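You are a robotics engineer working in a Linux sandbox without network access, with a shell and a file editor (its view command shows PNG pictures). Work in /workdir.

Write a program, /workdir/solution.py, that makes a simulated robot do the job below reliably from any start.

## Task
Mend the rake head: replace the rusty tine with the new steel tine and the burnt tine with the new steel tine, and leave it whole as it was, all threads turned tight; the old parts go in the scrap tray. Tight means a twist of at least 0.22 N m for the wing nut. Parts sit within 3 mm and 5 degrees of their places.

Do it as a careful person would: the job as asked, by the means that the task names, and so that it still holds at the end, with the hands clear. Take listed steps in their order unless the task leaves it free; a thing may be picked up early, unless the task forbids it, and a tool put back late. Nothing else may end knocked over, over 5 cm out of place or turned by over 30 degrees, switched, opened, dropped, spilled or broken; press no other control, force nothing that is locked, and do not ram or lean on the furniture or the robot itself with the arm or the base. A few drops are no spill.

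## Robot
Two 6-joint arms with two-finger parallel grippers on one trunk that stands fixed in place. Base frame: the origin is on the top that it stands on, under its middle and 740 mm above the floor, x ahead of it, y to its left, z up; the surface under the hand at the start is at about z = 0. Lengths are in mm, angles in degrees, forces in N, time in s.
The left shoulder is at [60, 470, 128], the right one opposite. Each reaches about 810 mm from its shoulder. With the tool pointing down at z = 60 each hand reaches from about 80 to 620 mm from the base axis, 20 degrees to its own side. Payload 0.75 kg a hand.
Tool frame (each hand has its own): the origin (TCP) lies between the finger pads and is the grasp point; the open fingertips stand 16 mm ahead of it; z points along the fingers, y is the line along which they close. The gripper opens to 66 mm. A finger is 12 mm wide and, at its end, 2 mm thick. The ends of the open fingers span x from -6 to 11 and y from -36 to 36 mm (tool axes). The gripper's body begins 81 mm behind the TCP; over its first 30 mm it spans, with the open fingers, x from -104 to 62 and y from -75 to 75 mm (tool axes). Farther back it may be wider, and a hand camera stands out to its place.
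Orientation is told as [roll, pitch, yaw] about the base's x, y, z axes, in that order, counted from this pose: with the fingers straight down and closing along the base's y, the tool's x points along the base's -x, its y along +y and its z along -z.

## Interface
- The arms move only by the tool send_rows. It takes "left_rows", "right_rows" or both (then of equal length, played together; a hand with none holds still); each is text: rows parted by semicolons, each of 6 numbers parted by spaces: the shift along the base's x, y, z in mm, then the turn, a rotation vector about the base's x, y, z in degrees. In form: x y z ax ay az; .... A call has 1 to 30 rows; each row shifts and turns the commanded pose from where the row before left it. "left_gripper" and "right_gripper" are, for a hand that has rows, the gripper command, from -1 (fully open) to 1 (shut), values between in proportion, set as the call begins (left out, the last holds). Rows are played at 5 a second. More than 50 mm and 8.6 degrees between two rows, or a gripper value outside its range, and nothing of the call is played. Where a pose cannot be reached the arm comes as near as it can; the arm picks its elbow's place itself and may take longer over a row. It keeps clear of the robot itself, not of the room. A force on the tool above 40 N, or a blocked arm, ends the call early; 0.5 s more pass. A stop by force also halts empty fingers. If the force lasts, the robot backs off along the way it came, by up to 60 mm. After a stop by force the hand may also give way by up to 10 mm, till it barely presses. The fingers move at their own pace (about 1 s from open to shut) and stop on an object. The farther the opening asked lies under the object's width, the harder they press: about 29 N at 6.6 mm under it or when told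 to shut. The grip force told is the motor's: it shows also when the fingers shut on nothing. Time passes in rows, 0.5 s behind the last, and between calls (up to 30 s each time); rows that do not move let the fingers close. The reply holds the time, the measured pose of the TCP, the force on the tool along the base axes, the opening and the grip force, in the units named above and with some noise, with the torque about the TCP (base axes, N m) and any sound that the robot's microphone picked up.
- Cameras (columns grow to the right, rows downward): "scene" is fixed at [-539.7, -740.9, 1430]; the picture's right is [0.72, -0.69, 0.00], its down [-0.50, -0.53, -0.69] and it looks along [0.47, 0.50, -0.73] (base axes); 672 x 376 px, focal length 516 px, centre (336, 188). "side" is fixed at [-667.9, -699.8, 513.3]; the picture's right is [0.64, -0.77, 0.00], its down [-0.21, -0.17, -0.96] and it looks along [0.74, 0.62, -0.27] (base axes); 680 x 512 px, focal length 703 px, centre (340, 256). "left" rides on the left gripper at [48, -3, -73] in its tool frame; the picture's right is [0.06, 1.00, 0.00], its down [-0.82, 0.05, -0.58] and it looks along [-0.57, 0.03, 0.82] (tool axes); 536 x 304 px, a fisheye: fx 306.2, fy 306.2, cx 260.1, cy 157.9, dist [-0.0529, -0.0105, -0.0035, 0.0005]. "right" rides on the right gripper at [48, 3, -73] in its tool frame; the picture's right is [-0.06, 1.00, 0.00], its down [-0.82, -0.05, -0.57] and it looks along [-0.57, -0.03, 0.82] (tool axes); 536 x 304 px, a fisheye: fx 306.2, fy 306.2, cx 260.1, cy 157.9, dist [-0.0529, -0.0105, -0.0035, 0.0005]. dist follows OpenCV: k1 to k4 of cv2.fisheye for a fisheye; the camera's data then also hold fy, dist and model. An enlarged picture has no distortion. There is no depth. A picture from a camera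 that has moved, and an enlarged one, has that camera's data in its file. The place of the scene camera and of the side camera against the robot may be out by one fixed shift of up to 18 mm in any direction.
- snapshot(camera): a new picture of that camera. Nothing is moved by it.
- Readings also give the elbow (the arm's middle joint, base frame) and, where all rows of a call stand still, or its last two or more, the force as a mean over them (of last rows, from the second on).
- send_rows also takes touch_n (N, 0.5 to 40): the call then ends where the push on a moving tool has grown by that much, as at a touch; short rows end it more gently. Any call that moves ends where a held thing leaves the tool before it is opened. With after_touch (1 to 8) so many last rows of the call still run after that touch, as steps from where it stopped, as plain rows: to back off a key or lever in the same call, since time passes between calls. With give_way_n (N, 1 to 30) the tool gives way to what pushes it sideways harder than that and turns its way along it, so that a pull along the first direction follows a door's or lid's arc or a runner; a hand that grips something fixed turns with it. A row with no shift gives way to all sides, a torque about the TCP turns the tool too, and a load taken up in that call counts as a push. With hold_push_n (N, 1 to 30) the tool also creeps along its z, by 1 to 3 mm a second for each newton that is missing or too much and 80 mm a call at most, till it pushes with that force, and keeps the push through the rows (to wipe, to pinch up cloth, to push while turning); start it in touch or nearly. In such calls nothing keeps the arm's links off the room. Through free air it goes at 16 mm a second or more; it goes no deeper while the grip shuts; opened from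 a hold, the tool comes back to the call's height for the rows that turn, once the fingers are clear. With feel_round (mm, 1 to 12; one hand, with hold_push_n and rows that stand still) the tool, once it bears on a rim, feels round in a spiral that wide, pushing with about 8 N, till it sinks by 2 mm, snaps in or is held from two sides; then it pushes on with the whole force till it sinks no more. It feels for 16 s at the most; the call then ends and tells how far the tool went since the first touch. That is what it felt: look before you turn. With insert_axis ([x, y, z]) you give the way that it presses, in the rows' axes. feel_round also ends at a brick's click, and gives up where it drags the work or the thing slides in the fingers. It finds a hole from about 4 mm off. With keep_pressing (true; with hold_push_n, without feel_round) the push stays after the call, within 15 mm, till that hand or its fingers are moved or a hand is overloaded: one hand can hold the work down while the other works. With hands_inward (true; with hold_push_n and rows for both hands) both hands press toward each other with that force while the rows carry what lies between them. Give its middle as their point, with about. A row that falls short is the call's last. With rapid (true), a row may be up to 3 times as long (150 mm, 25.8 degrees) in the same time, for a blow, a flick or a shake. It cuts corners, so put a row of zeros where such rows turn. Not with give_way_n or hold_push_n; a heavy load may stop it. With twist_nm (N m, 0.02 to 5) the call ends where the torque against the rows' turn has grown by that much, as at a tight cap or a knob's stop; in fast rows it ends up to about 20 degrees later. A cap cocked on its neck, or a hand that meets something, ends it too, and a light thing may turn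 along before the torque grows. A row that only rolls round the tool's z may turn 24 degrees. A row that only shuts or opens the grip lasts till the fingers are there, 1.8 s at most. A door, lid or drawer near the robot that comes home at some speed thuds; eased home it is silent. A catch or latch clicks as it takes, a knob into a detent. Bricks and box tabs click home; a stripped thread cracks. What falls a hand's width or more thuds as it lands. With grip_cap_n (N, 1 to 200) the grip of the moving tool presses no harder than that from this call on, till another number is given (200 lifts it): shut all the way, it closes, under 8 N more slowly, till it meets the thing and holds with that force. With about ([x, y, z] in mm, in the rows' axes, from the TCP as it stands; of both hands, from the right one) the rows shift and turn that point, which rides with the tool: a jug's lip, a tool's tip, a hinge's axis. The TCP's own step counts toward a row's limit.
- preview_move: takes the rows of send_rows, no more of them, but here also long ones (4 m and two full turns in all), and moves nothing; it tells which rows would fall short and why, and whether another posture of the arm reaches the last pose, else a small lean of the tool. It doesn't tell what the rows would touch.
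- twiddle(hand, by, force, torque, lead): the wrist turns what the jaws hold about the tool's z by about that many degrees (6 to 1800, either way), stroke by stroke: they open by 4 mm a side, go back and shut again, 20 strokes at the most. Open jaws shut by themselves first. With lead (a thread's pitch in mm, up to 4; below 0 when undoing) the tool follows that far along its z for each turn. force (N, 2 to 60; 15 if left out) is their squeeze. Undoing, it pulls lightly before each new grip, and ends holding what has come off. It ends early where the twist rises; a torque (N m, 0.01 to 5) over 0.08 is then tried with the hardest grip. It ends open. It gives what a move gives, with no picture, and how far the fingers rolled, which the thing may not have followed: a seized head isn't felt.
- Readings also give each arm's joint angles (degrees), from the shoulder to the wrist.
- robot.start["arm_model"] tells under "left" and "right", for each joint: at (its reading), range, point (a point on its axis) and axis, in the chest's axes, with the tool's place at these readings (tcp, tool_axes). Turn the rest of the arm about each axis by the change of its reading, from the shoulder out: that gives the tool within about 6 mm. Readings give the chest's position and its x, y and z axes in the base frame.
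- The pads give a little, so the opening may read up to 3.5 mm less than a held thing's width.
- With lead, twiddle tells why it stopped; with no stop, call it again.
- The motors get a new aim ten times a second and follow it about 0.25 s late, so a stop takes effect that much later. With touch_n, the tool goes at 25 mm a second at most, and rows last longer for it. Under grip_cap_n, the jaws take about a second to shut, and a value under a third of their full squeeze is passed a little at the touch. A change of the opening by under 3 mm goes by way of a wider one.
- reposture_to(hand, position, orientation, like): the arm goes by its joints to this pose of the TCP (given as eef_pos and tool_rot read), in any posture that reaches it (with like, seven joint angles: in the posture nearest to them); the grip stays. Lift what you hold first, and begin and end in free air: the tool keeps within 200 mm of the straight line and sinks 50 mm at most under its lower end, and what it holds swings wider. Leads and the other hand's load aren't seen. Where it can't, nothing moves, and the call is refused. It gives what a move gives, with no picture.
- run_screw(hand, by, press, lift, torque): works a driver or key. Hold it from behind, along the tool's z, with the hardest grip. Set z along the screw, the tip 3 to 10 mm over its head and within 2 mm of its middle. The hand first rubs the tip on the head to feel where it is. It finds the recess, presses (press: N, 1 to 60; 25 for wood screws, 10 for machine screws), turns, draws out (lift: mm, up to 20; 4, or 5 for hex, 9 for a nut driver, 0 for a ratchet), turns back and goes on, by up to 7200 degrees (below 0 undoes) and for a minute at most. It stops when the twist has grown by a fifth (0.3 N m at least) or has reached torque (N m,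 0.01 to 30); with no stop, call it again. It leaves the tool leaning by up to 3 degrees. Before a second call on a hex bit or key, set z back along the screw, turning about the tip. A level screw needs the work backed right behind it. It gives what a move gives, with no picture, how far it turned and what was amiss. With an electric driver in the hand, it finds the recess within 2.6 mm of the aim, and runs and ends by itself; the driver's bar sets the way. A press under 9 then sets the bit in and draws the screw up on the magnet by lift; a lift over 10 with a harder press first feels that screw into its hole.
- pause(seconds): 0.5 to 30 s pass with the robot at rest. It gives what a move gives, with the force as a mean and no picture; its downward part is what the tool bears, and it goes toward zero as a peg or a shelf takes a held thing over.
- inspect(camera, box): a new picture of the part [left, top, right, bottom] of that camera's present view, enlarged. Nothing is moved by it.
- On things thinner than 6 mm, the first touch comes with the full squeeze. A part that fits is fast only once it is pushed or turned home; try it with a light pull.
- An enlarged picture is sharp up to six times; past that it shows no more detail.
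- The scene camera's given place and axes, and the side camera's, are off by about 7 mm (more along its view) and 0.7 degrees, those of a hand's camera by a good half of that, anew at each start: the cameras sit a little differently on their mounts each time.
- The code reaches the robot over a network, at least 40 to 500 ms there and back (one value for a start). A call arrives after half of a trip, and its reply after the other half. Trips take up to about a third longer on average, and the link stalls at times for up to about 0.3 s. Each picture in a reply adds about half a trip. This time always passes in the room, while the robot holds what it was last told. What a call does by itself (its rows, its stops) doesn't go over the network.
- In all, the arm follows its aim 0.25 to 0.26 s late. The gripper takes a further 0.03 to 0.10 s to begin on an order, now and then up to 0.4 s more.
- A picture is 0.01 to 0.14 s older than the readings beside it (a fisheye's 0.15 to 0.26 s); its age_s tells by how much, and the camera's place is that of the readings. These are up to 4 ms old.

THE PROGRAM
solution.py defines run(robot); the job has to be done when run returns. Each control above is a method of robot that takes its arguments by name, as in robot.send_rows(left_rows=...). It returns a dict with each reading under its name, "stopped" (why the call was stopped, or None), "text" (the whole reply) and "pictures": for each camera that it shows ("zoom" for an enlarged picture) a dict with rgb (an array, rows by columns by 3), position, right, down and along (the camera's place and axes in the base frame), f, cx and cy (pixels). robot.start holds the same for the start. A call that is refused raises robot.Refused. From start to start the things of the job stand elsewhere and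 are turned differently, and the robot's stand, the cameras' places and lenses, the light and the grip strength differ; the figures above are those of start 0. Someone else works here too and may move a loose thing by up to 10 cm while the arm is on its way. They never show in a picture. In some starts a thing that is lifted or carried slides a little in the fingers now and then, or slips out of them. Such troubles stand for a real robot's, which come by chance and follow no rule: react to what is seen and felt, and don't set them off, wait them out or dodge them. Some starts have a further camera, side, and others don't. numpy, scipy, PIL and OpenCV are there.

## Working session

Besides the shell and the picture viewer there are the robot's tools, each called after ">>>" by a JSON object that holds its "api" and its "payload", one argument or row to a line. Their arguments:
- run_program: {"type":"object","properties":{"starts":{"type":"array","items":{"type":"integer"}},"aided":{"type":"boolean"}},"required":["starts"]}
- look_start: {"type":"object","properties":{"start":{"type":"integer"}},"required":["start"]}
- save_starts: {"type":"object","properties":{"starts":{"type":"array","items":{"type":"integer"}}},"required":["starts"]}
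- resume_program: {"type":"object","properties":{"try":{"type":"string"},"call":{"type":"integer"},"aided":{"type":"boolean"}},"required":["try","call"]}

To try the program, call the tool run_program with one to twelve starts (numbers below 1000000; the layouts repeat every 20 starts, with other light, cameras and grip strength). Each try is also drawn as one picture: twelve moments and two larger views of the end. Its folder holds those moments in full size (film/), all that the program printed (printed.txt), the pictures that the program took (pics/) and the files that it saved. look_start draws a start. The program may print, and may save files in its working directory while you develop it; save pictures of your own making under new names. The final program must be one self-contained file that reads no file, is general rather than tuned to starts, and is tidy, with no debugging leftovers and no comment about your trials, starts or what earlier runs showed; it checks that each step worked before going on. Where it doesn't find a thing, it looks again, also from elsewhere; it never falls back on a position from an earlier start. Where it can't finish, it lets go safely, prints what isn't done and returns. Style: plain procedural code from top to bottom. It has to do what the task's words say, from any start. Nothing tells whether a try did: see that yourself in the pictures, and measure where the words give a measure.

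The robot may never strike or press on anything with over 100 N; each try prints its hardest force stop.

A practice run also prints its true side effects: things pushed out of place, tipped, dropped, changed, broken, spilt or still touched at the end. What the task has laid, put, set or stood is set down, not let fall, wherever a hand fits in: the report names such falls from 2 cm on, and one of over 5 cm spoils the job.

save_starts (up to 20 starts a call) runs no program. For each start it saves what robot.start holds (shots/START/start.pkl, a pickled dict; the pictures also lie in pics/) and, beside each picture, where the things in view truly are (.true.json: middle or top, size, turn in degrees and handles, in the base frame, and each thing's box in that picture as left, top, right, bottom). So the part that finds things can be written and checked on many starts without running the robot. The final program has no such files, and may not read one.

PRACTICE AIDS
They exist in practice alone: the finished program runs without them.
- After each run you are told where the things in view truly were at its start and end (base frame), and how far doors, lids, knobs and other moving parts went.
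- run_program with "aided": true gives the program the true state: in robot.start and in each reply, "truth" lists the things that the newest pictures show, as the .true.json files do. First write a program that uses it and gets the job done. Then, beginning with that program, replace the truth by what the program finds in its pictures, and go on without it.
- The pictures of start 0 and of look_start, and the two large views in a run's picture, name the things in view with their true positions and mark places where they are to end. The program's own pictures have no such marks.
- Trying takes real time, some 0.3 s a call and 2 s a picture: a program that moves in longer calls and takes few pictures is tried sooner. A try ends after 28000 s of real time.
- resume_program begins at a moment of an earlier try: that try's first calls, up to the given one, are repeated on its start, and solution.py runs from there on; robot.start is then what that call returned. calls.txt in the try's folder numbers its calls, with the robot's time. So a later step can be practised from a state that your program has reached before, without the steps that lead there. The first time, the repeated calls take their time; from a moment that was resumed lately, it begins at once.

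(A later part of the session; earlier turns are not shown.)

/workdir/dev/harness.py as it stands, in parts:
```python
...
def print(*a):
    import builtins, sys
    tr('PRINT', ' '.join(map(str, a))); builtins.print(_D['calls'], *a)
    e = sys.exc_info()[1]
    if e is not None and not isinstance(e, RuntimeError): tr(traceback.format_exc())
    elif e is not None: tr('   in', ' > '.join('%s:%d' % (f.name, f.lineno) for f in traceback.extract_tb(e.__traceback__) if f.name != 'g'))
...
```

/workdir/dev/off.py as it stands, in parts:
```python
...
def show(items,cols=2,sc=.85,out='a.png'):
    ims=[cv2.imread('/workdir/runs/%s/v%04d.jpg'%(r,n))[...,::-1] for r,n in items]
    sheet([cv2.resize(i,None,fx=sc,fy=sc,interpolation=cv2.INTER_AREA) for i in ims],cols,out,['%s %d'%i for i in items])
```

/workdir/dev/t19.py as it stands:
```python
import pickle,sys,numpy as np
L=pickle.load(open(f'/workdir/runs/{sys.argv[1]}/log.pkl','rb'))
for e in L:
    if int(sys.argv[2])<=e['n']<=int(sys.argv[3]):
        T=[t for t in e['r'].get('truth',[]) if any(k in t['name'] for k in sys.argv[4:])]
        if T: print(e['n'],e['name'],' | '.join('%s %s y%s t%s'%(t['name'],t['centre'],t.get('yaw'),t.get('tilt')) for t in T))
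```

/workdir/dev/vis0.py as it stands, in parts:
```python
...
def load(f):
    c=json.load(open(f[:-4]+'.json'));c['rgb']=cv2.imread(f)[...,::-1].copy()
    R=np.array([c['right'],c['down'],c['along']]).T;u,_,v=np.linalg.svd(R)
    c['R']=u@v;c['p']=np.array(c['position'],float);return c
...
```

```bash
cd /workdir/dev; cat > t31.py <<'E'
import pickle,sys,glob,numpy as np
for f in sorted(glob.glob('/workdir/runs/01[0-9]_*/log.pkl')):
    L=pickle.load(open(f,'rb'))
    o=[]
    for h in ('left','right'):
        g=[e['r'][h+'_grasp_force'] for e in L if 36<e['r'].get(h+'_gripper_width',0)<39.5 and e['r'][h+'_grasp_force']>3]
        o.append('%.1f'%np.median(g) if g else '-')
    print(f.split('/')[3],*o)
E
python3 t31.py; cd ..; awk '$1>=490 && $1<=700' runs/017_start107/trace.txt | grep -vE "^ *[0-9]+ +(fit|settle|= off|move|travel|nut height) " | sed -E 's/; the commanded.*//' | cut -c1-150 | head -70
```

```text
010_start0 - 28.8
011_start0 28.9 29.0
011_start4 33.0 32.8
011_start5 - -
011_start7 - 32.8
012_start20 - -
012_start21 - -
012_start22 - -
012_start23 - -
012_start24 - -
012_start25 - -
012_start26 - -
012_start27 - -
012_start28 - -
012_start29 - -
012_start31 - -
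012_start34 - -
013_start20 32.7 33.0
013_start24 - 29.9
013_start27 32.9 33.0
013_start31 32.8 33.0
014_start40 31.0 30.9
014_start44 29.9 30.0
014_start47 33.0 32.9
014_start51 24.9 24.9
015_start60 - -
015_start65 - -
016_start106 32.9 32.9
016_start80 29.7 29.9
016_start84 32.8 32.8
016_start87 33.0 32.8
017_start100 30.9 30.7
017_start104 25.0 24.8
017_start107 27.0 26.9
017_start114 25.8 26.0
 490   roll 180 <307.6 -9.9 159.4 y148.8 t0.5> F[-1.1 -2.4 -0.6] Tz-0.07 w54.5
 491    roll -179.75 <309.9 -12.6 158.6 y-30.1 t0.1> F[1.3 1.3 1.7] Tz0.09 w38.6
 492   roll 180 <308.4 -9.2 159.2 y148.9 t0.8> F[4.5 8.6 2.7] Tz-0.06 w53.5
 493   spot view493 NUT FOUND 0.66 of 1 <307.3 -10.4 135.2 y149.1 t0.0> shift [0.03 0.02 0.11] [-0.   -0.   -3.33]
 500     STOP stopped in row 25 (right hand): the torque grew by the amount asked
 500    roll -179.95 <309.2 -12.1 155.6 y-12.3 t0.6> F[0.1 2.1 0.9] Tz-0.11 w38.4
 500    tighten right 0.10
 501     roll -3 <309.1 -12.2 155.6 y-14.6 t0.6> F[-3.7 -7.9 -0.7] Tz0.11 w38.4
 502     roll -3 <309.1 -12.2 155.5 y-17.6 t0.6> F[-2.5 -4.  -0.4] Tz0.08 w38.4
 502     tight False
 503   roll 180 <309.9 -11.0 151.2 y161.6 t0.3> F[ 2.1  3.6 -1.2] Tz-0.09 w54.2
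 504   spot view504 NUT FOUND 0.65 of 1 <307.1 -10.5 134.5 y-19.0 t0.0> shift [-0.14 -0.15 -0.18] [-0.    0.   -6.83]
 508    roll -192.17 <309.2 -14.0 154.8 y-30.5 t0.4> F[-1.9 -4.5  0.1] Tz0.20 w38.4
 509   roll 180 <307.8 -10.9 151.9 y148.2 t0.3> F[ 7.4 13.3  3.2] Tz-0.08 w54.2
 510   spot view510 NUT FOUND 0.64 of 1 <306.9 -11.8 133.7 y149.2 t0.0> shift [ 0.13  0.12 -0.35] [-0.  -0.  -0.5]
 513    roll -180.23 <297.6 -13.3 156.3 y-28.8 t1.6> F[-3.  -3.6  1.9] Tz0.48 w8.4
 514   roll 180 <305.0 -9.1 155.5 y149.4 t0.7> F[2.4 5.7 1.4] Tz-0.07 w53.8
 515   spot view515 NUT FOUND 0.59 of 4 <308.1 -10.5 133.8 y-88.3 t0.0> shift [-0.02 -0.06 -0.04] [-0.    0.   32.26]
 522    roll -122.54 <306.9 -12.7 155.6 y-29.6 t1.2> F[-3.7 -9.7 -4.4] Tz0.67 w15.6
 523   roll 180 <309.1 -9.1 151.3 y148.2 t0.1> F[ 6.6 12.   1.5] Tz-0.03 w53.5
 524   spot view524 NUT FOUND 0.58 of 1 <306.6 -11.6 133.3 y-88.9 t0.0> shift [ 0.05 -0.41 -0.66] [-0.    0.   -0.56]
 527     STOP stopped in row 10 (right hand): the torque grew by the amount asked
 527    roll -122.13 <313.0 -9.0 157.5 y33.8 t1.3> F[-1.3 -1.8 -2.1] Tz-0.39 w14.9
 527    tighten right 0.11
 527     tight False
 528   roll 180 <313.5 -8.1 154.3 y-146.0 t1.9> F[-0.7 -1.  -2. ] Tz-0.09 w54.0
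 529   spot view529 NUT FOUND 0.62 of 1 <307.8 -11.7 134.3 y-81.6 t0.0> shift [0.21 0.66 0.51] [ 0.   -0.    7.13]
 533    roll 50.43 <307.1 -11.9 156.0 y-32.5 t1.1> F[-3.6 -5.7  1.7] Tz-0.19 w38.4
 534   roll 180 <307.8 -8.9 148.9 y143.2 t1.7> F[ 2.4 12.9  4.5] Tz-2.67 w63.6
 535   spot view535 NUT FOUND 0.63 of 1 <308.3 -12.0 134.0 y-33.8 t0.0> shift [0.31 0.04 0.02] [ 0.   -0.   -1.47]
 537     STOP stopped in row 4 (right hand): the held thing left the tool
 537  PRINT trouble: a hand met something
 537     in attempt:2053 > put_nut_on:1540 > run_down:1523 > swing_back:1387 > centre_on_nut:1356 > settle:1004 > require:966
 537  regain_footing
 539   grip 61.60 <261.4 341.2 297.2 y0.2 t1.2> F[-1.  -1.3  0.4] Tz0.08 w61.7
 539   rise_clear left
 541   grip 66.00 <310.3 -13.5 152.5 y146.8 t0.4> F[-0.1  0.6 -1. ] Tz0.05 w66.0
 542   rise_clear right
 544  spot view544 NUT FOUND 0.61 of 1 <308.3 -12.0 134.1 y-33.6 t0.0> shift [0.37 0.04 0.37] [ 0.   -0.    0.21]
 548  spot view548 NUT FOUND 0.64 of 1 <308.0 -11.8 133.7 y-33.5 t0.0> shift [ 0.08 -0.01  0.06] [-0.    0.    0.18]
 551  run_down right [nut,-160]
 552    roll -177.59 <318.1 -18.8 154.4 y-30.7 t1.6> F[6.3 2.1 0.3] Tz0.88 w14.6
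 553   roll 180 <303.0 -12.6 160.0 y148.5 t0.3> F[ -6.4 -11.1  -4.8] Tz-0.07 w53.8
 554   spot view554 NUT FOUND 0.60 of 4 <307.1 -12.1 133.8 y80.5 t0.0> shift [-0.18 -0.27  0.25] [-0.    0.   24.14]
 561    roll -111.45 <307.2 -12.3 154.1 y-30.6 t1.9> F[ 3.6  5.9 -0.5] Tz0.19 w14.9
 562   roll 180 <304.7 -13.8 159.4 y148.1 t1.1> F[-4.3 -8.6 -1.9] Tz-0.04 w53.8
 563   spot view563 NUT FOUND 0.58 of 1 <307.3 -12.1 134.4 y80.7 t0.0> shift [-0.25 -0.53  0.92] [-0.   -0.    0.19]
 567    roll -111.35 <303.0 -9.9 150.5 y-29.3 t0.7> F[ 0.5  1.3 -0.3] Tz0.35 w14.2
 568   roll 180 <304.3 -13.9 156.4 y148.7 t0.9> F[ -6.1 -10.6  -2.4] Tz-0.06 w54.0
 569   spot view569 NUT FOUND 0.61 of 5 <307.1 -11.8 133.3 y-137.4 t0.0> shift [ 0.12  0.09 -0.2 ] [-0.   -0.   21.95]
 572     STOP stopped in row 27 (right hand): the held thing left the tool
 572    roll -253.77 <312.7 2.3 154.7 y40.3 t3.8> F[-2.4 -4.9 -3.9] Tz0.06 w0.0
 572    tighten right 0.27
 572     tight False
 573   roll 0 <295.8 20.7 157.0 y42.6 t6.3> F[-3.5  6.9 -7.5] Tz0.26 w51.6
 574   spot view574 NUT FOUND 0.48 of 6 <305.2 -11.7 135.0 y-137.1 t0.0> shift [ 0.9  -1.01  1.59] [0.  0.  0.4]
 575     STOP stopped in row 5 (right hand): the force on the tool passed its limit at 40 N (the readings are from after the
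 575  PRINT trouble: a hand met something
 575     in attempt:2053 > put_nut_on:1540 > run_down:1523 > swing_back:1387 > centre_on_nut:1356 > settle:1004 > require:966
 575  regain_footing
 577   grip 66.00 <262.3 342.3 296.8 y0.3 t1.4> F[0.5 0.3 1.1] Tz-0.10 w65.5
 577   rise_clear left
 579   grip 66.00 <288.6 25.7 158.7 y46.2 t6.7> F[-1.9 -0.9 -3.3] Tz0.18 w65.3
 580   rise_clear right
 582  spot view582 NUT FOUND 0.59 of 1 <307.1 -11.7 134.0 y-137.9 t0.0> shift [-0.18  0.08  0.62] [ 0.   -0.   -0.71]
 586  spot view586 NUT FOUND 0.61 of 1 <307.6 -11.5 133.8 y-138.3 t0.0> shift [-0.5   0.25  0.23] [-0.   -0.   -0.35]
 592  run_down right [nut,-160]
 593    roll -72.45 <304.0 -10.5 154.3 y-30.1 t0.2> F[ 5.2 10.8  4.1] Tz0.24 w14.9
 594   roll 180 <305.2 -15.0 154.3 y148.8 t1.3> F[-3.9 -7.1 -3.2] Tz-0.09 w53.8
 595   spot view595 NUT FOUND 0.61 of 1 <307.0 -11.8 133.2 y-136.8 t0.0> shift [ 0.15  0.04 -0.5 ] [0.   0.   1.38]
```

```bash
cd /workdir; awk '$1>=238 && $1<=262' runs/017_start100/trace.txt | cut -c1-190; echo; awk '$1>=302 && $1<=349' runs/017_start104/trace.txt | cut -c1-200
```

```text
 238   fit view238 True [-1.02  0.61 -0.09  0.17  0.24 -0.88] stand 0.94 rake 0.88 right fingers 0.96
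 238  colours -180:169/-0.04 -140:158/-0.04 -100:32/0.01 -60:168/-0.04 -20:98/1.06 20:179/-0.04 60:180/-0.03 100:162/-0.03 140:162/-0.02 180:168/-0.03
 238 ==== step 7 scrap_tine rusty tine 22 clock 511 real 914
 238  see_tray
 238   travel right <251.0 -268.0 290.0 y-0.0 t0.0>
 239    = off [-0.9   1.85  2.41  0.14 -0.84  0.07] F[4.2 5.3 3.6] Tz-0.07 w45.5
 240   fit view240 True [ 0.55  0.47  1.83 -0.09  0.06  0.17] stand 0.97 rake 0.97 strip 1.00 right fingers 0.91
 240   search tray <324.0 -260.0 0.0 y-0.0 t0.0>
 240  draw_tine right rusty tine 26
 240   travel right <310.2 83.0 172.1 y90.9 t26.0> right_gripper=0.15
 241    = off [ 0.51 -3.34 -4.71 -0.39 -0.1  -0.22] F[ -6.7 -12.4  -3.8] Tz-0.07 w27.6
 242   fit view242 True [ 1.07 -0.26  0.56  0.17  0.13  0.15] stand 0.89 rake 0.75 strip 0.58 block 0.96 right fingers 0.82
 242   spot view242 TINE FOUND 0.57 of 1 <310.9 84.7 120.0 y0.9 t0.0> shift [ 0.15 -1.48  0.  ] [0. 0. 0.]
 242   settle r<310.7 83.8 145.3 y90.9 t26.0> [ 2.8  0.  11. ] 1.20
 245    = off [ 0.28 -0.08  0.67 -0.14 -0.73  1.04] F[-0.8 -1.7 -4.2] Tz0.05 w27.6
 246   fit view246 True [ 0.18 -0.34 -1.86 -0.08  0.72 -1.05] stand 0.99 rake 0.81 strip 0.58 block 0.82 right fingers 0.96
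 246   spot view246 TINE FOUND 0.55 of 1 <310.9 85.1 120.0 y0.9 t0.0> shift [ 0.08 -1.23  0.  ] [0. 0. 0.]
 246   move r<310.8 84.0 127.2 y90.9 t26.0> speed=6 free=True
 247    = off [-0.88  0.91  3.12  0.28  0.35 -0.55] F[0.6 1.5 2.6] Tz-0.06 w27.6
 247   settle r<310.8 84.0 127.2 y90.9 t26.0> [ 2.8  0.  11. ] 0.80
 251    = off [-0.24 -0.2   0.38 -0.14 -0.19  0.11] F[-1.7 -1.8  4.5] Tz0.07 w28.0
 253   grip 0 <312.0 83.9 127.6 y91.3 t25.8> F[0.  1.5 1.1] Tz0.05 w11.5
 253   move r<312.0 83.9 226.6 y91.3 t25.8> speed=7
 254    = off [ 0.77 -1.44 -4.54 -0.67 -0.44 -0.16] F[ -9.2 -16.   -7.6] Tz0.05 w11.5
 254   move r<242.0 82.8 226.6 y91.3 t25.8>
 255    = off [ 1.96 -1.97 -4.63 -0.57 -0.12 -0.01] F[ 5.6 15.8  4.9] Tz0.09 w11.5
 256   spot view256 TINE FOUND 0.73 of 6 <242.7 82.7 214.2 y91.3 t1.6> shift [ 1.4  -0.03 -0.81] [-0.1   8.03  0.  ]
 256    held [ 0.79 -0.03  8.37] [ 0.1  24.03 -0.01] pitch 24.0
 256  travel right <346.0 -268.8 154.6 y90.0 t0.0>
 257   = off [ 3.35 -0.13  1.3  -0.39 -0.49 -0.3 ] F[-0.1  2.4  3. ] Tz-0.07 w11.5
 258  fit view258 True [ 0.38  0.02  0.5  -0.12  0.1  -0.37] stand 0.89 strip 0.65
 259   spot view259 TINE FOUND 0.64 of 6 <348.0 -271.5 147.0 y89.3 t24.3> shift [ 0.38 -0.15 -0.72] [ 0.24 -0.22  0.  ]
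 259    held [ 0.74 -0.18  9.18] [-0.14 23.78  0.04] pitch 23.8
 259  share_in view258 4 0.87
 259  PRINT trouble: the scrap tray is not where it was
 259     in attempt:2053 > scrap_tine:1960 > require:966
 259  regain_footing
 261   grip 61.50 <258.8 342.4 291.1 y0.7 t0.3> F[-1.   1.5 -1. ] Tz-0.06 w61.6
 261   rise_clear left
 261   move r<348.8 -269.8 190.0 y89.5 t0.7> speed=7
 262    = off [ 1.02  0.56 -1.37 -0.11  0.12 -0.07] F[-0.4  0.1 -5.7] Tz-0.05 w11.5
 262   rise_clear right
 262  see_tray
 262   travel right <259.0 -260.0 290.0 y-0.0 t0.0>

 302   fit view302 True [-0.26 -0.85 -0.3  -0.19  0.12 -0.01] stand 0.67 rake 0.82 strip 0.54 left fingers 0.96
 302   spot view302 TINE FOUND 0.59 of 1 <315.4 -21.1 118.9 y0.1 t0.0> shift [-0.77 -0.79  0.  ] [0. 0. 0.]
 302 ==== step 9 scrap_tine burnt tine -22 clock 670 real 1189
 302  see_tray
 302   travel left <260.0 340.0 290.0 y-0.0 t0.0>
 303    = off [ 3.23 -0.67  4.88 -0.   -0.96 -0.  ] F[ 4.5 -4.8  3.3] Tz-0.08 w27.5
 303   travel right <259.0 -368.0 290.0 y-0.0 t0.0>
 304    = off [ 0.09 -0.05  1.79  0.12 -0.13 -0.19] F[2.6 2.5 1.8] Tz-0.15 w27.5
 305   fit view305 True [ 0.71 -0.11  1.39 -0.11 -0.01  0.19] stand 0.97 rake 0.95 strip 1.00 right fingers 0.74
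 305   search tray <328.0 -364.0 0.0 y-0.0 t0.0>
 305  draw_tine right burnt tine 0
 305   travel right <316.9 -96.9 169.5 y90.2 t0.0> right_gripper=0.15
 306    = off [-3.35 -0.82 -4.   -0.53  0.22  0.02] F[-5.1 -7.7 -0.6] Tz-0.12 w27.5
 307   fit view307 True [-1.82 -0.88 -1.35 -0.08  0.69 -0.1 ] stand 0.86 rake 0.84 strip 0.45 right fingers 0.90
 307   spot view307 TINE FOUND 0.68 of 1 <316.1 -100.9 118.9 y0.2 t0.0> shift [-0.38 -1.26  0.  ] [0. 0. 0.]
 307   settle r<316.4 -97.0 142.4 y90.2 t0.0> [ 2.8  0.  11. ] 1.20
 309    = off [-0.36 -0.41 -1.3  -0.44 -0.27  0.18] F[0.  1.  1.9] Tz0.09 w27.5
 310   fit view310 True [-0.18 -0.58 -0.1  -0.02  0.05 -0.32] stand 0.92 rake 0.74 strip 0.44 right fingers 0.96
 310   spot view310 TINE FOUND 0.60 of 1 <316.4 -101.4 118.9 y0.1 t0.0> shift [-0.02 -1.26  0.  ] [0. 0. 0.]
 310   move r<316.4 -97.4 124.4 y90.1 t0.0> speed=6 free=True
 311    = off [-0.09  0.74  0.22 -0.24  0.04 -0.24] F[0.5 2.1 9. ] Tz-0.10 w27.7
 311   settle r<316.4 -97.4 124.4 y90.1 t0.0> [ 2.8  0.  11. ] 0.80
 311    = off [-0.09  0.74  0.22 -0.24  0.04 -0.24] F[0.5 2.1 9. ] Tz-0.10 w27.7
 313   grip 0 <316.2 -94.4 124.3 y90.2 t0.4> F[2.6 3.1 3.8] Tz0.02 w11.5
 313   move r<316.2 -94.4 223.3 y90.2 t0.4> speed=7
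 314    = off [-0.38 -0.81 -3.7  -0.55  0.16  0.11] F[-5.1 -7.9 -4. ] Tz-0.01 w11.5
 314   move r<246.2 -94.6 223.3 y90.2 t0.4>
 315    = off [ 0.29  1.57 -1.33 -0.1  -0.16  0.34] F[4.6 8.5 3.4] Tz0.12 w11.5
 316   spot view316 TINE FOUND 0.63 of 6 <247.4 -95.6 214.1 y90.5 t0.6> shift [-0.45 -0.27 -2.59] [-0.07  0.55  0.  ]
 316    held [ 3.25 -0.27  8.09] [ 0.07  0.55 -0.  ] pitch 0.5
 316  travel right <305.7 -411.8 164.1 y90.0 t0.0>
 317   = off [ 2.57 -0.53 -0.16 -0.14 -0.23 -0.17] F[-0.5  2.5  2.4] Tz-0.11 w11.5
 318  fit view318 True [ 0.12 -0.56 -0.29 -0.18 -0.05 -0.24] stand 0.50 rake 1.00
 319   spot view319 TINE FOUND 0.65 of 6 <309.0 -417.6 157.8 y89.6 t0.4> shift [-0.79  0.22  2.44] [-0.03  7.57  0.  ]
 319    held [ 5.11 -0.06  5.83] [ 0.1  -0.43  0.01] pitch -0.4
 319  share_in view318 4 1.00
 319  lay_tine_down right burnt tine <306.0 -364.0 4.0 y90.0 t0.0>
 319   move r<305.9 -411.6 118.8 y90.0 t0.0> free=True
 320    = off [-0.97 -1.92 -0.31 -0.21 -0.15 -0.32] F[ 0.7 -0.4  2.5] Tz-0.07 w0.0
 320   move r<305.9 -411.6 104.5 y90.0 t0.0> speed=3
 321     STOP stopped in row 1 (right hand): the held thing left the tool; the commanded pose is now the measured one
 321    = off [-1.5  -2.13 13.67 -0.22 -0.04 -0.32] F[-2.  -0.8 -1.2] Tz-0.03 w0.0
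 321   move r<305.9 -394.4 110.3 y90.0 t0.0> r<305.9 -377.7 105.6 y90.0 t0.0> r<305.9 -362.2 97.9 y90.0 t0.0> r<305.9 -348.4 87.4 y90.0 t0.0> r<305.9 -336.9 74.4 y90.0 t0.0> r<305.9 -328.0 59.6 y90.0 
 322    = off [-0.11 -0.41  0.17  0.11  0.08  0.27] F[ 0.8 -0.7  3.6] Tz0.15 w0.0
 322  PRINT trouble: a tine has left the jaws
 322     in attempt:2053 > scrap_tine:1961 > lay_tine_down:1905 > require:966
 322  regain_footing
 324   grip 43.50 <262.0 341.7 294.3 y0.3 t0.9> F[-2.5  1.5 -3. ] Tz0.00 w43.5
 324   rise_clear left
 326   grip 28.00 <305.6 -319.6 26.0 y89.8 t0.1> F[ 1.9 -0.7 -0.9] Tz0.06 w27.9
 326   move r<305.6 -319.6 61.0 y89.8 t0.1> speed=7
 327    = off [-2.25 -0.85 -1.27 -0.3   0.44  0.16] F[ 0.2  1.1 -5.2] Tz0.04 w27.9
 327   rise_clear right
 327  see_tray
 327   travel right <263.0 -364.0 290.0 y-0.0 t0.0>
 328    = off [-0.6  -0.1   0.11  0.45 -0.06  0.15] F[-1.5  0.  -3.5] Tz0.09 w27.9
 329   fit view329 True [ 2.16  0.46  1.97  0.07 -0.06 -0.52] stand 0.96 rake 0.93 strip 1.00 right fingers 0.80
 329   search tray <328.0 -364.0 0.0 y-0.0 t0.0>
 329  find_again burnt tine [14]
 329   travel right <240.5 -324.7 290.0 y-0.0 t0.0>
 330    = off [-0.01  1.58 -0.11 -0.14 -0.04  0.24] F[-1.2 -3.  -1. ] Tz0.14 w27.9
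 331   fit view331 True [ 0.3   0.01 -0.39 -0.08  0.03 -0.18] stand 0.95 rake 0.81 strip 0.90 right fingers 0.89
 332   spot view332 TINE FOUND 0.52 of 6 <258.6 -283.5 7.2 y73.0 t84.4> shift [ 8.98 -0.17  1.53] [ 3.05  0.25 -1.67]
 332  pick_up_tine [right,left] burnt tine
 332   travel right <266.4 -283.6 77.7 y-0.3 t0.0> right_gripper=0.15
 333    = off [-1.33  1.67  1.42  0.01 -0.16 -0.09] F[ 1.  -0.1  2.8] Tz0.12 w27.9
 334   fit view334 True [-0.64 -1.16 -0.56 -0.12  0.13 -0.3 ] stand 1.00 right fingers 0.68
 334    spot view334 TINE FOUND 0.56 of 1 <262.7 -284.8 6.6 y74.4 t83.8> shift [-1.28  0.22 -4.13] [0.59 1.98 0.  ]
 334   settle r<270.4 -285.2 41.0 y-2.3 t0.0> [ 2.8  0.  11. ] 1
 336    = off [ 0.27 -0.37 -1.06 -0.13 -0.34  0.23] F[-0.4  1.1  2.2] Tz0.04 w27.9
 337   fit view337 True [ 0.1   0.06  0.12  0.03 -0.02 -0.03] stand 0.95 right fingers 0.60
 337    spot view337 TINE FOUND 0.42 of 3 <271.1 -285.9 5.9 y76.1 t82.9> shift [-0.7  -0.31 -3.52] [ 0.88 -0.74 -0.  ]
 337   settle r<278.9 -286.1 23.3 y-1.6 t0.0> [ 2.8  0.  11. ] 1
 339  PRINT trouble: a hand met something
 339     in attempt:2053 > scrap_tine:1956 > fetch_tine:1925 > pick_up_tine:1852 > settle:1004 > require:966
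 339  regain_footing
 341   grip 59.50 <262.5 341.4 295.3 y0.3 t0.9> F[-3.1  2.9 -4.4] Tz0.00 w59.4
 341   rise_clear left
 343   grip 43.90 <280.3 -284.1 26.2 y-0.6 t0.9> F[-1.9  0.3  3.1] Tz0.36 w44.1
 343   move r<280.3 -284.1 61.2 y-0.6 t0.9> speed=7
 344    = off [-1.77 -2.55 -2.76 -0.34  0.2  -0.21] F[-1.   1.2 -5. ] Tz0.01 w44.1
 344   rise_clear right
 344    move r<278.5 -286.7 73.4 y-0.8 t0.7> speed=7
 345     = off [-0.46 -0.47 -0.62  0.01  0.   -0.05] F[ 0.5  0.  -4.1] Tz0.04 w44.1
 345    move r<278.1 -287.1 87.8 y-0.9 t0.7> speed=7
 346     = off [-0.68 -0.46 -0.94 -0.08  0.01  0.02] F[ 0.   1.2 -4.7] Tz0.01 w44.1
 346  see_tray
 346   travel right <263.0 -364.0 290.0 y-0.0 t0.0>
 347    = off [ 0.5  -2.35 -1.62  0.34 -0.43 -0.55] F[-0.7  1.2 -4. ] Tz-0.09 w44.1
 348   fit view348 True [ 1.3   0.42  1.38  0.1  -0.22 -0.04] stand 0.97 rake 0.93 strip 1.00 right fingers 0.89
 348   search tray <328.0 -364.0 0.0 y-0.0 t0.0>
 348 ==== step 10 fit_tine right first new tine -100 clock 769 real 1374
 348  draw_tine right first new tine 0
 348   travel right <317.6 -16.5 169.4 y90.3 t0.0> right_gripper=0.15
 349    = off [-5.53 -0.2  -1.22 -0.31  0.33 -0.05] F[ -5.6 -10.6  -2.7] Tz-0.10 w27.9
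```

```bash
cd /workdir/dev; cat off.py | head -60; python3 -c "
import off
off.show([('017_start104',n) for n in (329,331,332,334,337,348)],2,1)"; python3 t19.py 017_start104 319 332 burnt | head -30
```

```text
"offline helpers: load the program's parts and old pictures"
import sys,glob,json,pickle,types,time
for _f in sorted(glob.glob('/workdir/src/[a-y]*.py')): exec(compile(open(_f).read(),_f,'exec'))
np.set_printoptions(suppress=True,linewidth=200,precision=2)
def loadpic(f):
    c=json.load(open(f[:-4]+'.json'));c['rgb']=cv2.imread(f)[...,::-1].copy();return c
def begin(st):
    s=pickle.load(open(f'/workdir/shots/{st}/start.pkl','rb'));set_up(types.SimpleNamespace(start=s));return s
def oldpics(d):
    L=pickle.load(open(d+'/log.pkl','rb'));fs=[f for f in sorted(glob.glob(d+'/pics/*.png')) if '000_' not in f]
    E=[e for e in L if e['r']['pics']];assert len(E)==len(fs),(len(E),len(fs))
    return [(f,e['args'].get('camera'),e['last']) for f,e in zip(fs,E)]
def oldview(f,h,r):
    WORLD['reading']=r;set_read_pose(h,read_pose(r,h),np.array(r[h+'_joint angles'])[JOINTS]);return view_of(h,loadpic(f))
def ortho(v,T,z,half,step=.1,gain=1.3):
    g=np.arange(-half,half+1e-6,step);P=np.stack(np.broadcast_arrays(g[:,None],g[None,:],z),-1)
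    im=(sample(v['rgb'],project(v,apply(T,P)))*gain).clip(0,255).astype(np.uint8).copy()
    for k in range(-int(half)//5*5,int(half)+1,5):
        i=int(round((k+half)/step))
        if 0<=i<len(g): im[i,::6]=(255,255,0) if k else (255,0,0);im[::6,i]=(255,255,0) if k else (255,0,0)
    return im
def overlay(v,sc=1,names=None):
    im=cv2.resize(v['rgb'].clip(0,255).astype(np.uint8),None,fx=sc,fy=sc,interpolation=cv2.INTER_CUBIC)
    for n,(local,normal,seen,found,reach) in v.get('matches',{}).items():
        px=project(v,apply(pose_of(n),local));e=np.abs(((seen-px)*normal).sum(1))
        for p,f,ee in zip(px,found,e):
            q=np.round((p+.5)*sc-.5).astype(int)
            cv2.rectangle(im,tuple(q.tolist()),tuple((q+(sc>1 or v['dist'] is None)).tolist()),(0,255,0) if f and ee<1.5 else (255,255,0) if f else (255,0,0),-1)
    return im
def sheet(ims,cols,out,labels=None):
    h=max(i.shape[0] for i in ims);w=max(i.shape[1] for i in ims);W=np.zeros((h*((len(ims)+cols-1)//cols),w*cols,3),np.uint8)
    for k,i in enumerate(ims):
        i=i.copy()
        if labels: cv2.putText(i,str(labels[k]),(2,12),0,.42,(255,255,0),1,cv2.LINE_AA)
        W[k//cols*h:k//cols*h+i.shape[0],k%cols*w:k%cols*w+i.shape[1]]=i
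    cv2.imwrite('/workdir/pics/'+out,W[...,::-1])
def contour_on(im,v,name,col=(255,255,0),sc=1):
    T=pose_of(name);c=THING[name]['shape']['contour'];P=apply(T,c[:,:3]);f=(c[:,6:9]@T[:3,:3].T*unit(v['pose'][:3,3]-P)).sum(1)
    for p in project(v,P[(f>c[:,9])&(f<c[:,10])]):
        q=np.round((p+.5)*sc-.5).astype(int);cv2.rectangle(im,tuple(q.tolist()),tuple((q+1).tolist()),col,-1)
    return im
def snap(run,n):
    s=pickle.load(open(f'/workdir/runs/{run}/s{n:04d}.pkl','rb'));WORLD.update(s['world']);ARM.clear();ARM.update(s['arm']);THING.clear();THING.update(s['thing'])
    v=s['view'];v['rgb']=v['rgb'].astype(np.float32);return v
def show(items,cols=2,sc=.85,out='a.png'):
    ims=[cv2.imread('/workdir/runs/%s/v%04d.jpg'%(r,n))[...,::-1] for r,n in items]
    sheet([cv2.resize(i,None,fx=sc,fy=sc,interpolation=cv2.INTER_AREA) for i in ims],cols,out,['%s %d'%i for i in items])
319 inspect burnt tine [302.0, -417.0, 109.0] y-91.0 t0
320 send_rows burnt tine [339.0, -384.0, 16.0] y127.0 t96
321 send_rows burnt tine [339.0, -384.0, 16.0] y127.0 t96
322 send_rows burnt tine [339.0, -384.0, 16.0] y127.0 t96
323 send_rows burnt tine [339.0, -384.0, 16.0] y127.0 t96
324 send_rows burnt tine [339.0, -384.0, 16.0] y127.0 t96
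325 send_rows burnt tine [339.0, -384.0, 16.0] y127.0 t96
326 send_rows burnt tine [339.0, -384.0, 16.0] y127.0 t96
327 send_rows burnt tine [339.0, -384.0, 16.0] y127.0 t96
328 send_rows burnt tine [339.0, -384.0, 16.0] y127.0 t96
329 snapshot burnt tine [339.0, -384.0, 16.0] y127.0 t96
330 send_rows burnt tine [339.0, -384.0, 16.0] y127.0 t96
331 snapshot burnt tine [339.0, -384.0, 16.0] y127.0 t96
332 inspect burnt tine [339.0, -384.0, 16.0] y127.0 t96
```

View /workdir/pics/a.png

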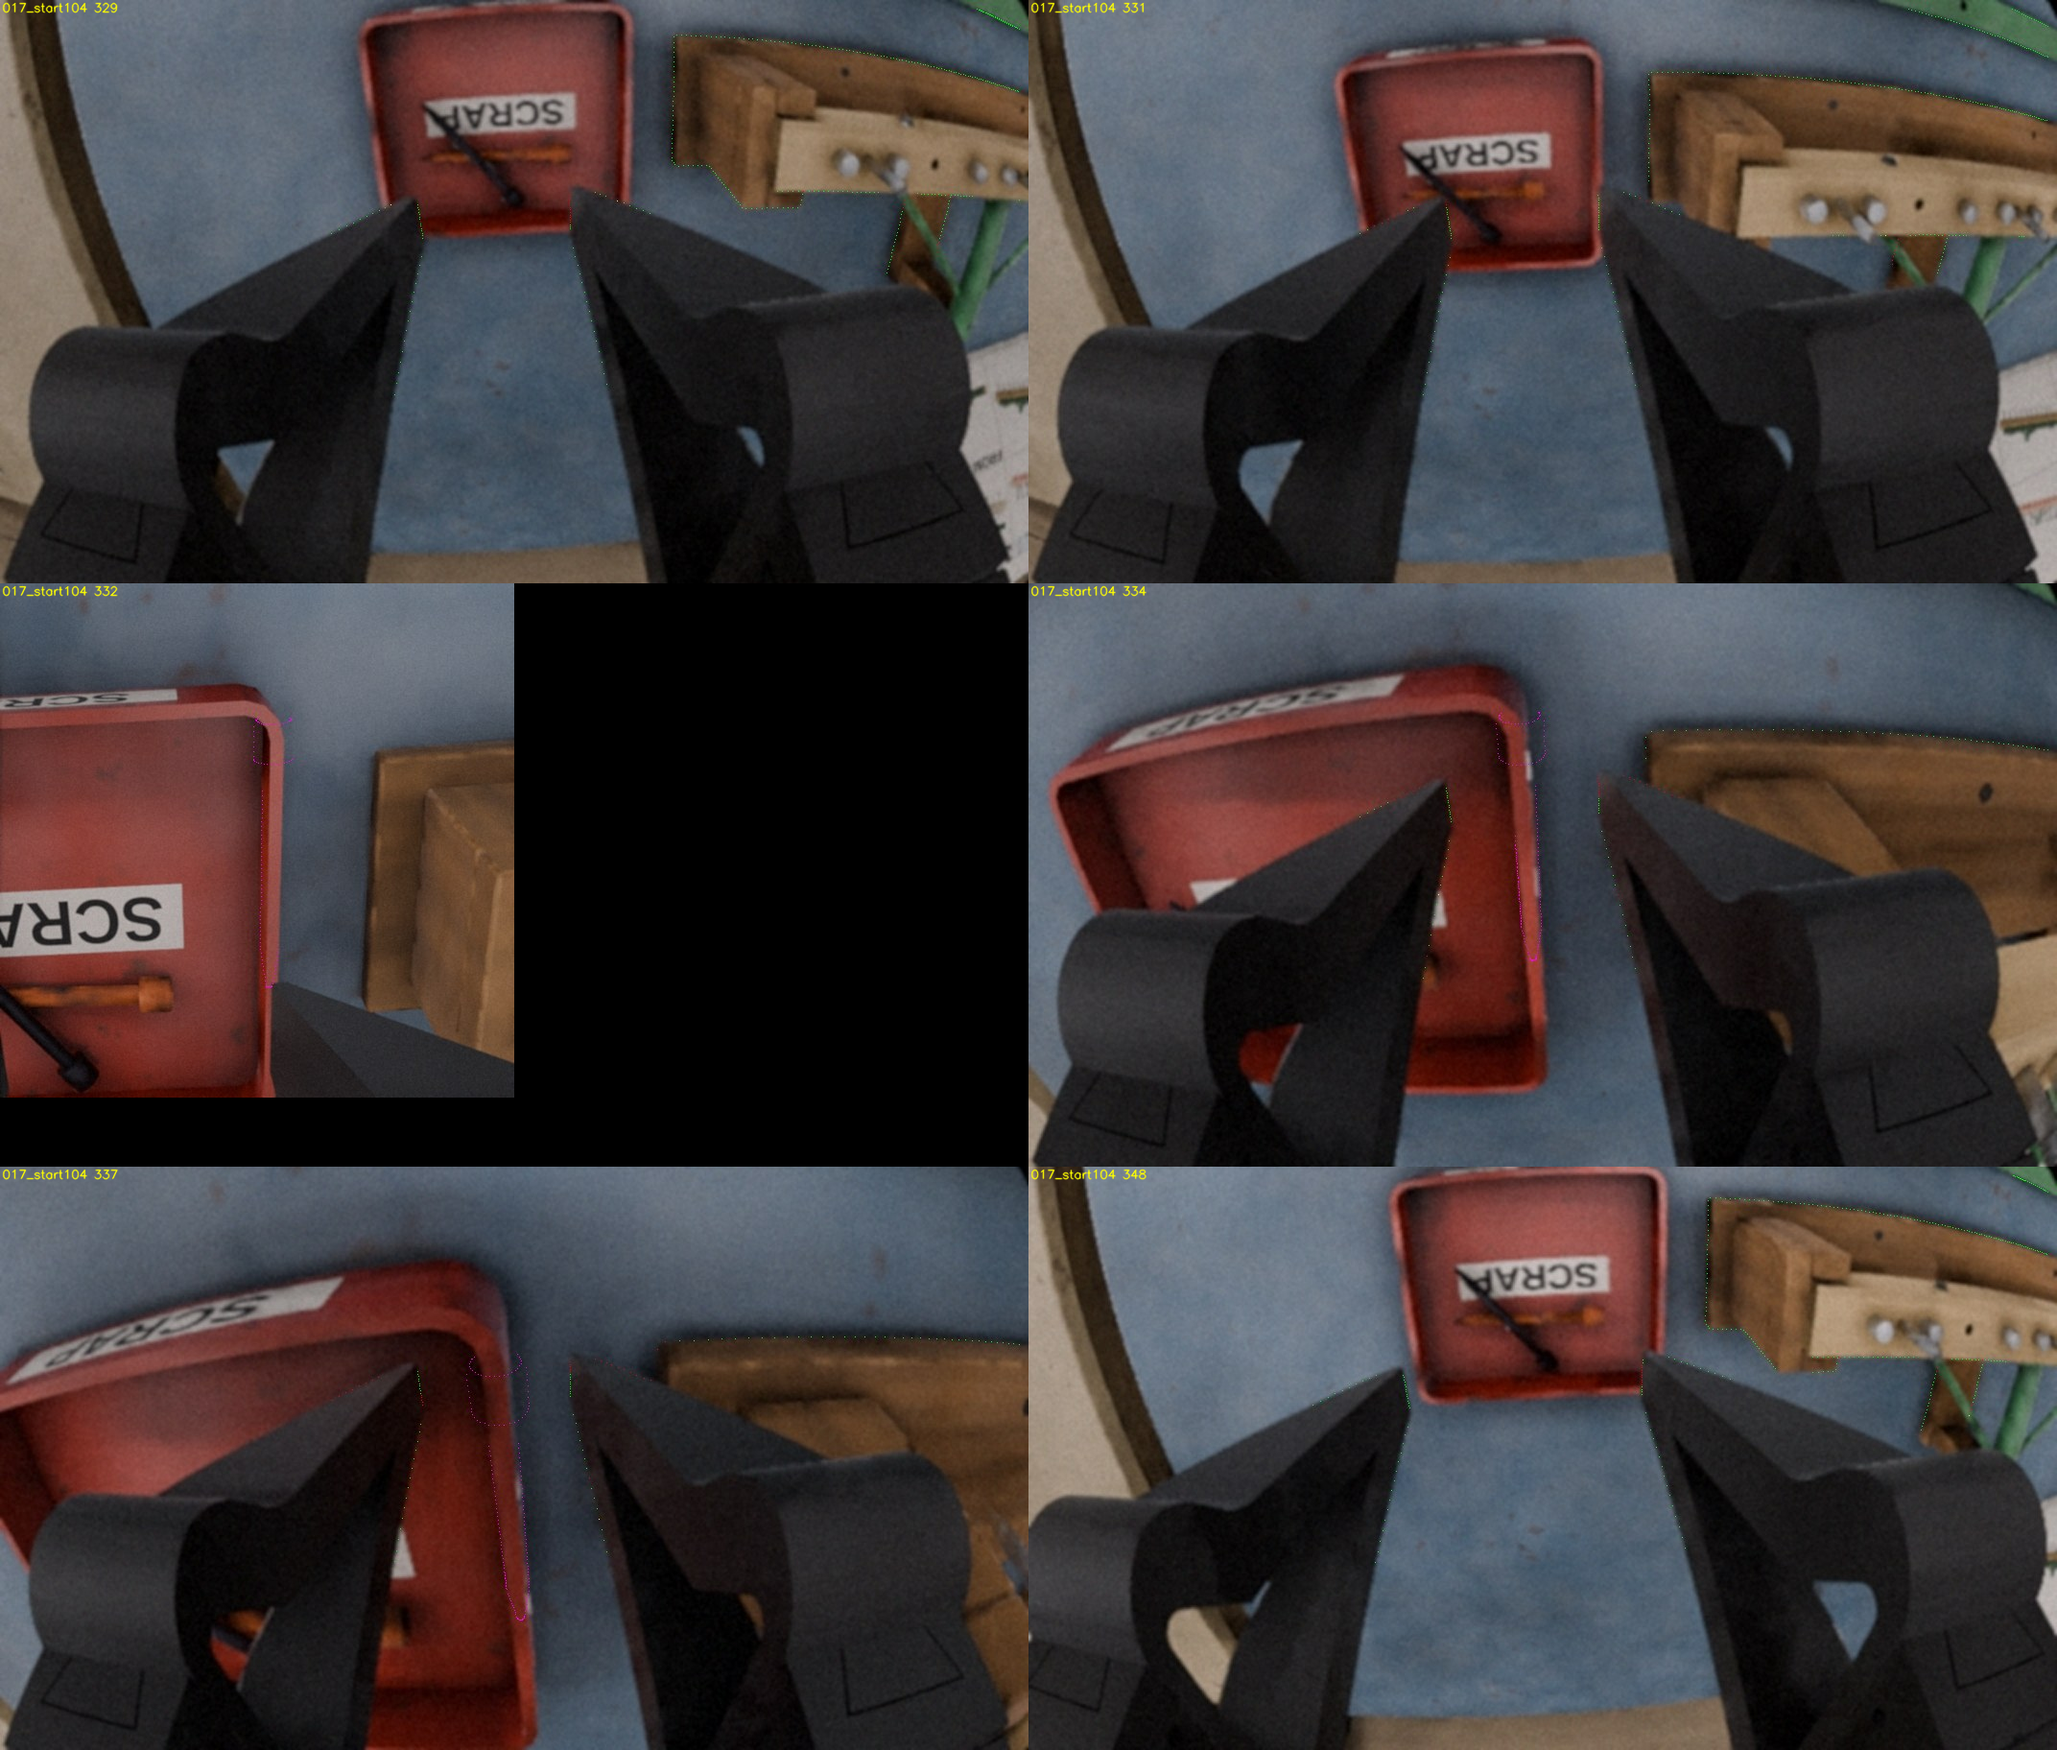

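```bash
cd /workdir; grep -n -E "PRINT|STOP|====" runs/012_start34/trace.txt | cut -c1-170 | head -30; grep -l "left the tool" runs/*/trace.txt; for f in runs/0*/trace.txt; do grep -H -E "PRINT trouble" $f | sed -E 's/trace.txt: */ /' | cut -c1-120; done | awk '{ $2=""; $3=""; $4=""; print}' | sort | uniq -c | sort -k2 | head -70
```

```text
1:   0 ==== step 1 survey real 0
24:   4 ==== step 2 tine_test real 39
56:  26    STOP stopped in row 7 (left hand): the held thing left the tool; the commanded pose is now the measured one
runs/012_start34/trace.txt
runs/014_start44/trace.txt
runs/017_start100/trace.txt
runs/017_start104/trace.txt
runs/017_start107/trace.txt
      6 runs/014_start40/    the scrap tray is not where it was
      2 runs/014_start44/    a hand cannot reach its goal
      6 runs/014_start44/    a hand met something
      1 runs/014_start44/    a wing nut does not show between the jaws
      6 runs/014_start47/    the scrap tray is not where it was
      6 runs/014_start51/    the scrap tray is not where it was
      6 runs/016_start106/    a stud does not show
      7 runs/016_start80/    the empty hole does not show
      2 runs/016_start84/    a hand cannot reach its goal
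      5 runs/016_start84/    the keeper strip does not go over the studs
      1 runs/016_start84/    the keeper strip does not show in the jaws
      1 runs/016_start87/    a tine does not come out
      4 runs/016_start87/    a wing nut does not come tight
      1 runs/016_start87/    a wing nut does not show between the jaws
      1 runs/016_start87/    the keeper strip does not go over the studs
      1 runs/016_start87/    the keeper strip does not show in the jaws
      1 runs/016_start87/    the keeper strip was stopped on its way
      5 runs/016_start87/    the left hand has no free way
      2 runs/017_start100/    a hand met something
      1 runs/017_start100/    the scrap tray is not where it was
      1 runs/017_start104/    a hand met something
      1 runs/017_start104/    a tine has left the jaws
      4 runs/017_start107/    a hand met something
      1 runs/017_start107/    a wing nut does not show between the jaws
      2 runs/017_start114/    a wing nut did not come tight on its stud
```

```bash
cd /workdir; cat runs/017_start104/printed.txt | head -20; ls runs/017_start104 | grep -v -E "^(s|v)[0-9]"; sed -n 315,325p runs/017_start104/calls.txt | cut -c1-250; cd dev; python3 - <<'E'
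import pickle
L=pickle.load(open('/workdir/runs/017_start104/log.pkl','rb'))
for e in L[316:322]:
    print(e['n'],e['name'],e['r']['clock'],e['r']['text'][:700].replace('\n',' | '));print()
E
```

```text
322 trouble: a tine has left the jaws
339 trouble: a hand met something
743 The rake head is mended.
calls.txt
ck01_4.pkl
ck02_65.pkl
ck03_139.pkl
ck04_206.pkl
ck05_236.pkl
ck06_242.pkl
ck07_274.pkl
ck08_302.pkl
ck09_348.pkl
ck10_377.pkl
ck11_409.pkl
ck12_464.pkl
ck13_551.pkl
ck14_654.pkl
ck15_736.pkl
ck16_740.pkl
ck17_743.pkl
film
film.png
log.pkl
pics
printed.txt
solution.py
trace.txt
315 701.0 s send_rows
316 701.1 s inspect
317 710.1 s send_rows
318 710.2 s snapshot
319 711.6 s inspect
320 719.0 s send_rows
321 719.9 s send_rows
322 725.6 s send_rows
323 726.4 s send_rows
324 727.4 s send_rows
325 728.3 s send_rows
317 send_rows 710.1 clock: 710.1 | left_eef_pos: [263.4, 345.4, 294.5] | left_tool_rot: [3.0, -1.7, 0.0] | left_force: [1.4, -0.8, 0.2] | left_wrist_torque: [-0.06, 0.0, -0.02] | left_gripper_width: 27.5 | left_grasp_force: 0.1 | left_joint angles: [34.4, -21.3, 0.0, 98.9, -3.5, 102.8, 33.6] | left_elbow: [16.0, 500.1, 429.1] | right_eef_pos: [302.5, -412.4, 162.1] | right_tool_rot: [0.2, 0.7, 91.2] | right_force: [-0.5, 2.5, 2.4] | right_wrist_torque: [0.03, 0.06, -0.11] | right_gripper_width: 11.5 | right_grasp_force: 25.2 | right_joint angles: [13.9, -19.1, 0.0, 122.4, -0.7, 77.0, -77.2] | right_elbow: [19.9, -480.0, 431.0] | right joints allow a turn about the tool's z of: [250.0, -90.0] | chest position: [0.0, -0.1, 128.2] | chest axes: [[1.0,
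Traceback (most recent call last):
  File "<stdin>", line 4, in <module>
KeyError: 'clock'
```

```bash
cd /workdir; sed -n 24,66p runs/012_start34/trace.txt | cut -c1-170; cd dev; python3 - <<'E'
import pickle,re
L=pickle.load(open('/workdir/runs/017_start104/log.pkl','rb'))
for e in L[318:321]:
    t=e['r']['text']
    t=re.sub(r'left_[^\n]*\n','',t); t=re.sub(r'chest[^\n]*\n','',t)
    print(e['n'],e['name'],str(e['args'])[:600],'\n',t[:1200].replace('\n',' | '));print()
E
```

```text
   4 ==== step 2 tine_test real 39
   4  travel right <260.0 -340.0 290.0 y-0.0 t0.0>
   5   = off [-0.17  1.28  1.77  0.19 -0.64 -0.29] F[4.3 3.7 3.7] Tz-0.13 w66.0
   5  travel left <233.2 497.9 225.0 y-0.0 t0.0>
   6   = off [ 3.83  1.07 -0.75  0.28 -0.17  0.03] F[ 1.2 -1.7  3.4] Tz0.12 w66.0
   7  fit view7 True [ 1.19  1.46 -0.59 -0.06  0.06 -0.32] stand 0.72 rake 0.94 strip 0.67 block 1.00 left fingers 0.99
   7  pin view7 new tine 0.49 on block [-23.53 -27.33 127.83] [0. 0. 0.]
   7  pin view7 new tine 0.44 on block [-23.52  29.15 128.27] [0. 0. 0.]
   7  pin view7 new tine 0.18 on block [ 20.93 -26.99 126.34] [0. 0. 0.]
   7  pin view7 new tine 0.16 on block [ 20.89  26.61 126.22] [0. 0. 0.]
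   7  travel left <235.2 464.5 179.8 y-64.8 t0.0> left_gripper=0.15
   8   = off [-0.   -0.31 -1.07 -0.    0.38 -0.12] F[1.2 0.4 3.8] Tz0.06 w28.1
   9  fit view9 True [ 0.27 -0.06 -0.09 -0.1   0.08  0.02] stand 0.36 rake 0.80 strip 0.40 block 1.00 left fingers 0.79
   9  settle l<235.7 464.3 156.8 y-64.8 t0.0> [ 3.3  0.  11. ] 1.20
  13   = off [ 0.06 -0.39  1.11 -0.05 -0.98  0.17] F[0.4 1.6 4.2] Tz-0.10 w28.1
  14  fit view14 True [ 0.01 -0.03  0.01 -0.05  0.11 -0.09] stand 0.31 rake 0.75 strip 0.29 block 1.00 left fingers 0.72
  14  pin view14 new tine 0.45 on block [-24.25 -26.41 128.65] [0. 0. 0.]
  14  move l<235.0 465.0 135.7 y-64.8 t0.0> speed=6 free=True
  15   = off [-0.56  0.11 -1.56 -0.09  0.24  0.16] F[ 1.5 -2.2  2.8] Tz0.11 w28.1
  15  settle l<235.0 465.0 135.7 y-64.8 t0.0> [ 3.3  0.  11. ]
  17   = off [-0.15  0.22  0.62 -0.27 -0.74  0.15] F[ 3.9 -2.2  0.7] Tz0.08 w28.1
  19  grip 0 <234.8 465.2 136.2 y-64.7 t0.8> F[ 1.7 -0.2  0.5] Tz0.11 w11.5
  19  move l<234.8 465.2 191.2 y-64.7 t0.8> speed=7
  20   = off [-1.44 -0.98 -1.85 -0.2   0.57 -0.63] F[-1.  -1.1 -4.9] Tz0.09 w11.5
  21  fit view21 True [-0.17 -0.07 -0.18  0.02 -0.02 -0.09] stand 0.48 rake 0.73 block 1.00
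  21  pin view21 new tine 0.43 on left [3.56 0.13 6.34] [ 0.36 -5.1  -0.  ]
  22  pin view22 new tine 0.50 on left [3.26 0.28 5.14] [0.36 0.03 0.02]
  22  travel left <258.0 204.1 248.1 y-64.8 t0.4>
  23   = off [-0.61 -0.2  -0.93  0.41  0.31 -0.11] F[ 5.4 -7.   3.7] Tz-0.15 w11.5
  24  fit view24 True [ 1.81 -1.08 -2.29 -0.09  0.47 -0.11] stand 0.93 rake 0.73 strip 0.85
  24  pin view24 new tine 0.44 on left [4.86 0.15 4.21] [ 0.72 -3.34  0.01]
  25  travel left <106.2 199.2 127.1 y-90.0 t38.3>
  26    STOP stopped in row 7 (left hand): the held thing left the tool; the commanded pose is now the measured one
  26    SOUND heard thud
  26 Traceback (most recent call last):
  File "solution.py", line 1699, in run
    _run(_Proxy(robot))
    ~~~~^^^^^^^^^^^^^^^
  File "solution.py", line 1604, in run
    tine_test()
    ~~~~~~~~~^^
  File "solution.py", line 1682, in g
    try: r = f(*a, **k)
319 inspect {'camera': 'right', 'box': [158, 0, 358, 200]} 
 2.27 times; it has an f, cx and cy of its own

320 send_rows {'right_rows': '-0.262 0.316 -12.377 0.032 0.242 0.089; -0.884 0.161 -11.150 0.076 0.067 0.088; -0.890 0.160 -11.142 0.076 0.068 0.088; -0.895 0.159 -11.132 0.076 0.068 0.088; 0.000 0.000 0.000 0.000 0.000 0.000'} 
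 clock: 719.0 | right_eef_pos: [298.9, -413.1, 116.8] | right_tool_rot: [0.4, 0.6, 91.3] | right_force: [0.7, -0.4, 2.5] | right_wrist_torque: [-0.08, 0.04, -0.07] | right_gripper_width: 0.0 | right_grasp_force: 19.6 | right_joint angles: [13.8, -16.7, 0.0, 129.5, -0.6, 67.8, -77.3] | right_elbow: [32.1, -477.1, 432.1] | right joints allow a turn about the tool's z of: [250.0, -90.0] | chest axes: [[1.0, 0.0, 0.0], [0.0, 1.0, 0.0], [0.0, 0.0, 1.0]]

321 send_rows {'right_rows': '0.056 2.019 -2.784 -0.010 -0.072 0.532; 0.153 0.375 -2.782 0.041 0.032 0.062; 0.153 0.375 -2.782 0.041 0.032 0.062; 0.152 0.375 -2.781 0.041 0.032 0.062; 0.152 0.375 -2.781 0.041 0.032 0.062; 0.000 0.000 0.000 0.000 0.000 0.000'} 
 clock: 719.9 | right_eef_pos: [298.4, -413.3, 116.5] | right_tool_rot: [0.5, 0.6, 91.3] | right_force: [-2.0, -0.8, -1.2] | right_wrist_torque: [0.1, -0.07, -0.03] | right_gripper_width: 0.0 | right_grasp_force: 19.8 | right_joint angles: [13.8, -16.7, 0.0, 129.5, -0.6, 67.8, -77.3] | right_elbow: [32.1, -477.1, 432.1] | right joints allow a turn about the tool's z of: [250.0, -90.0] | stopped in row 1 (right hand): the held thing left the tool; the commanded pose is now the measured one
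```

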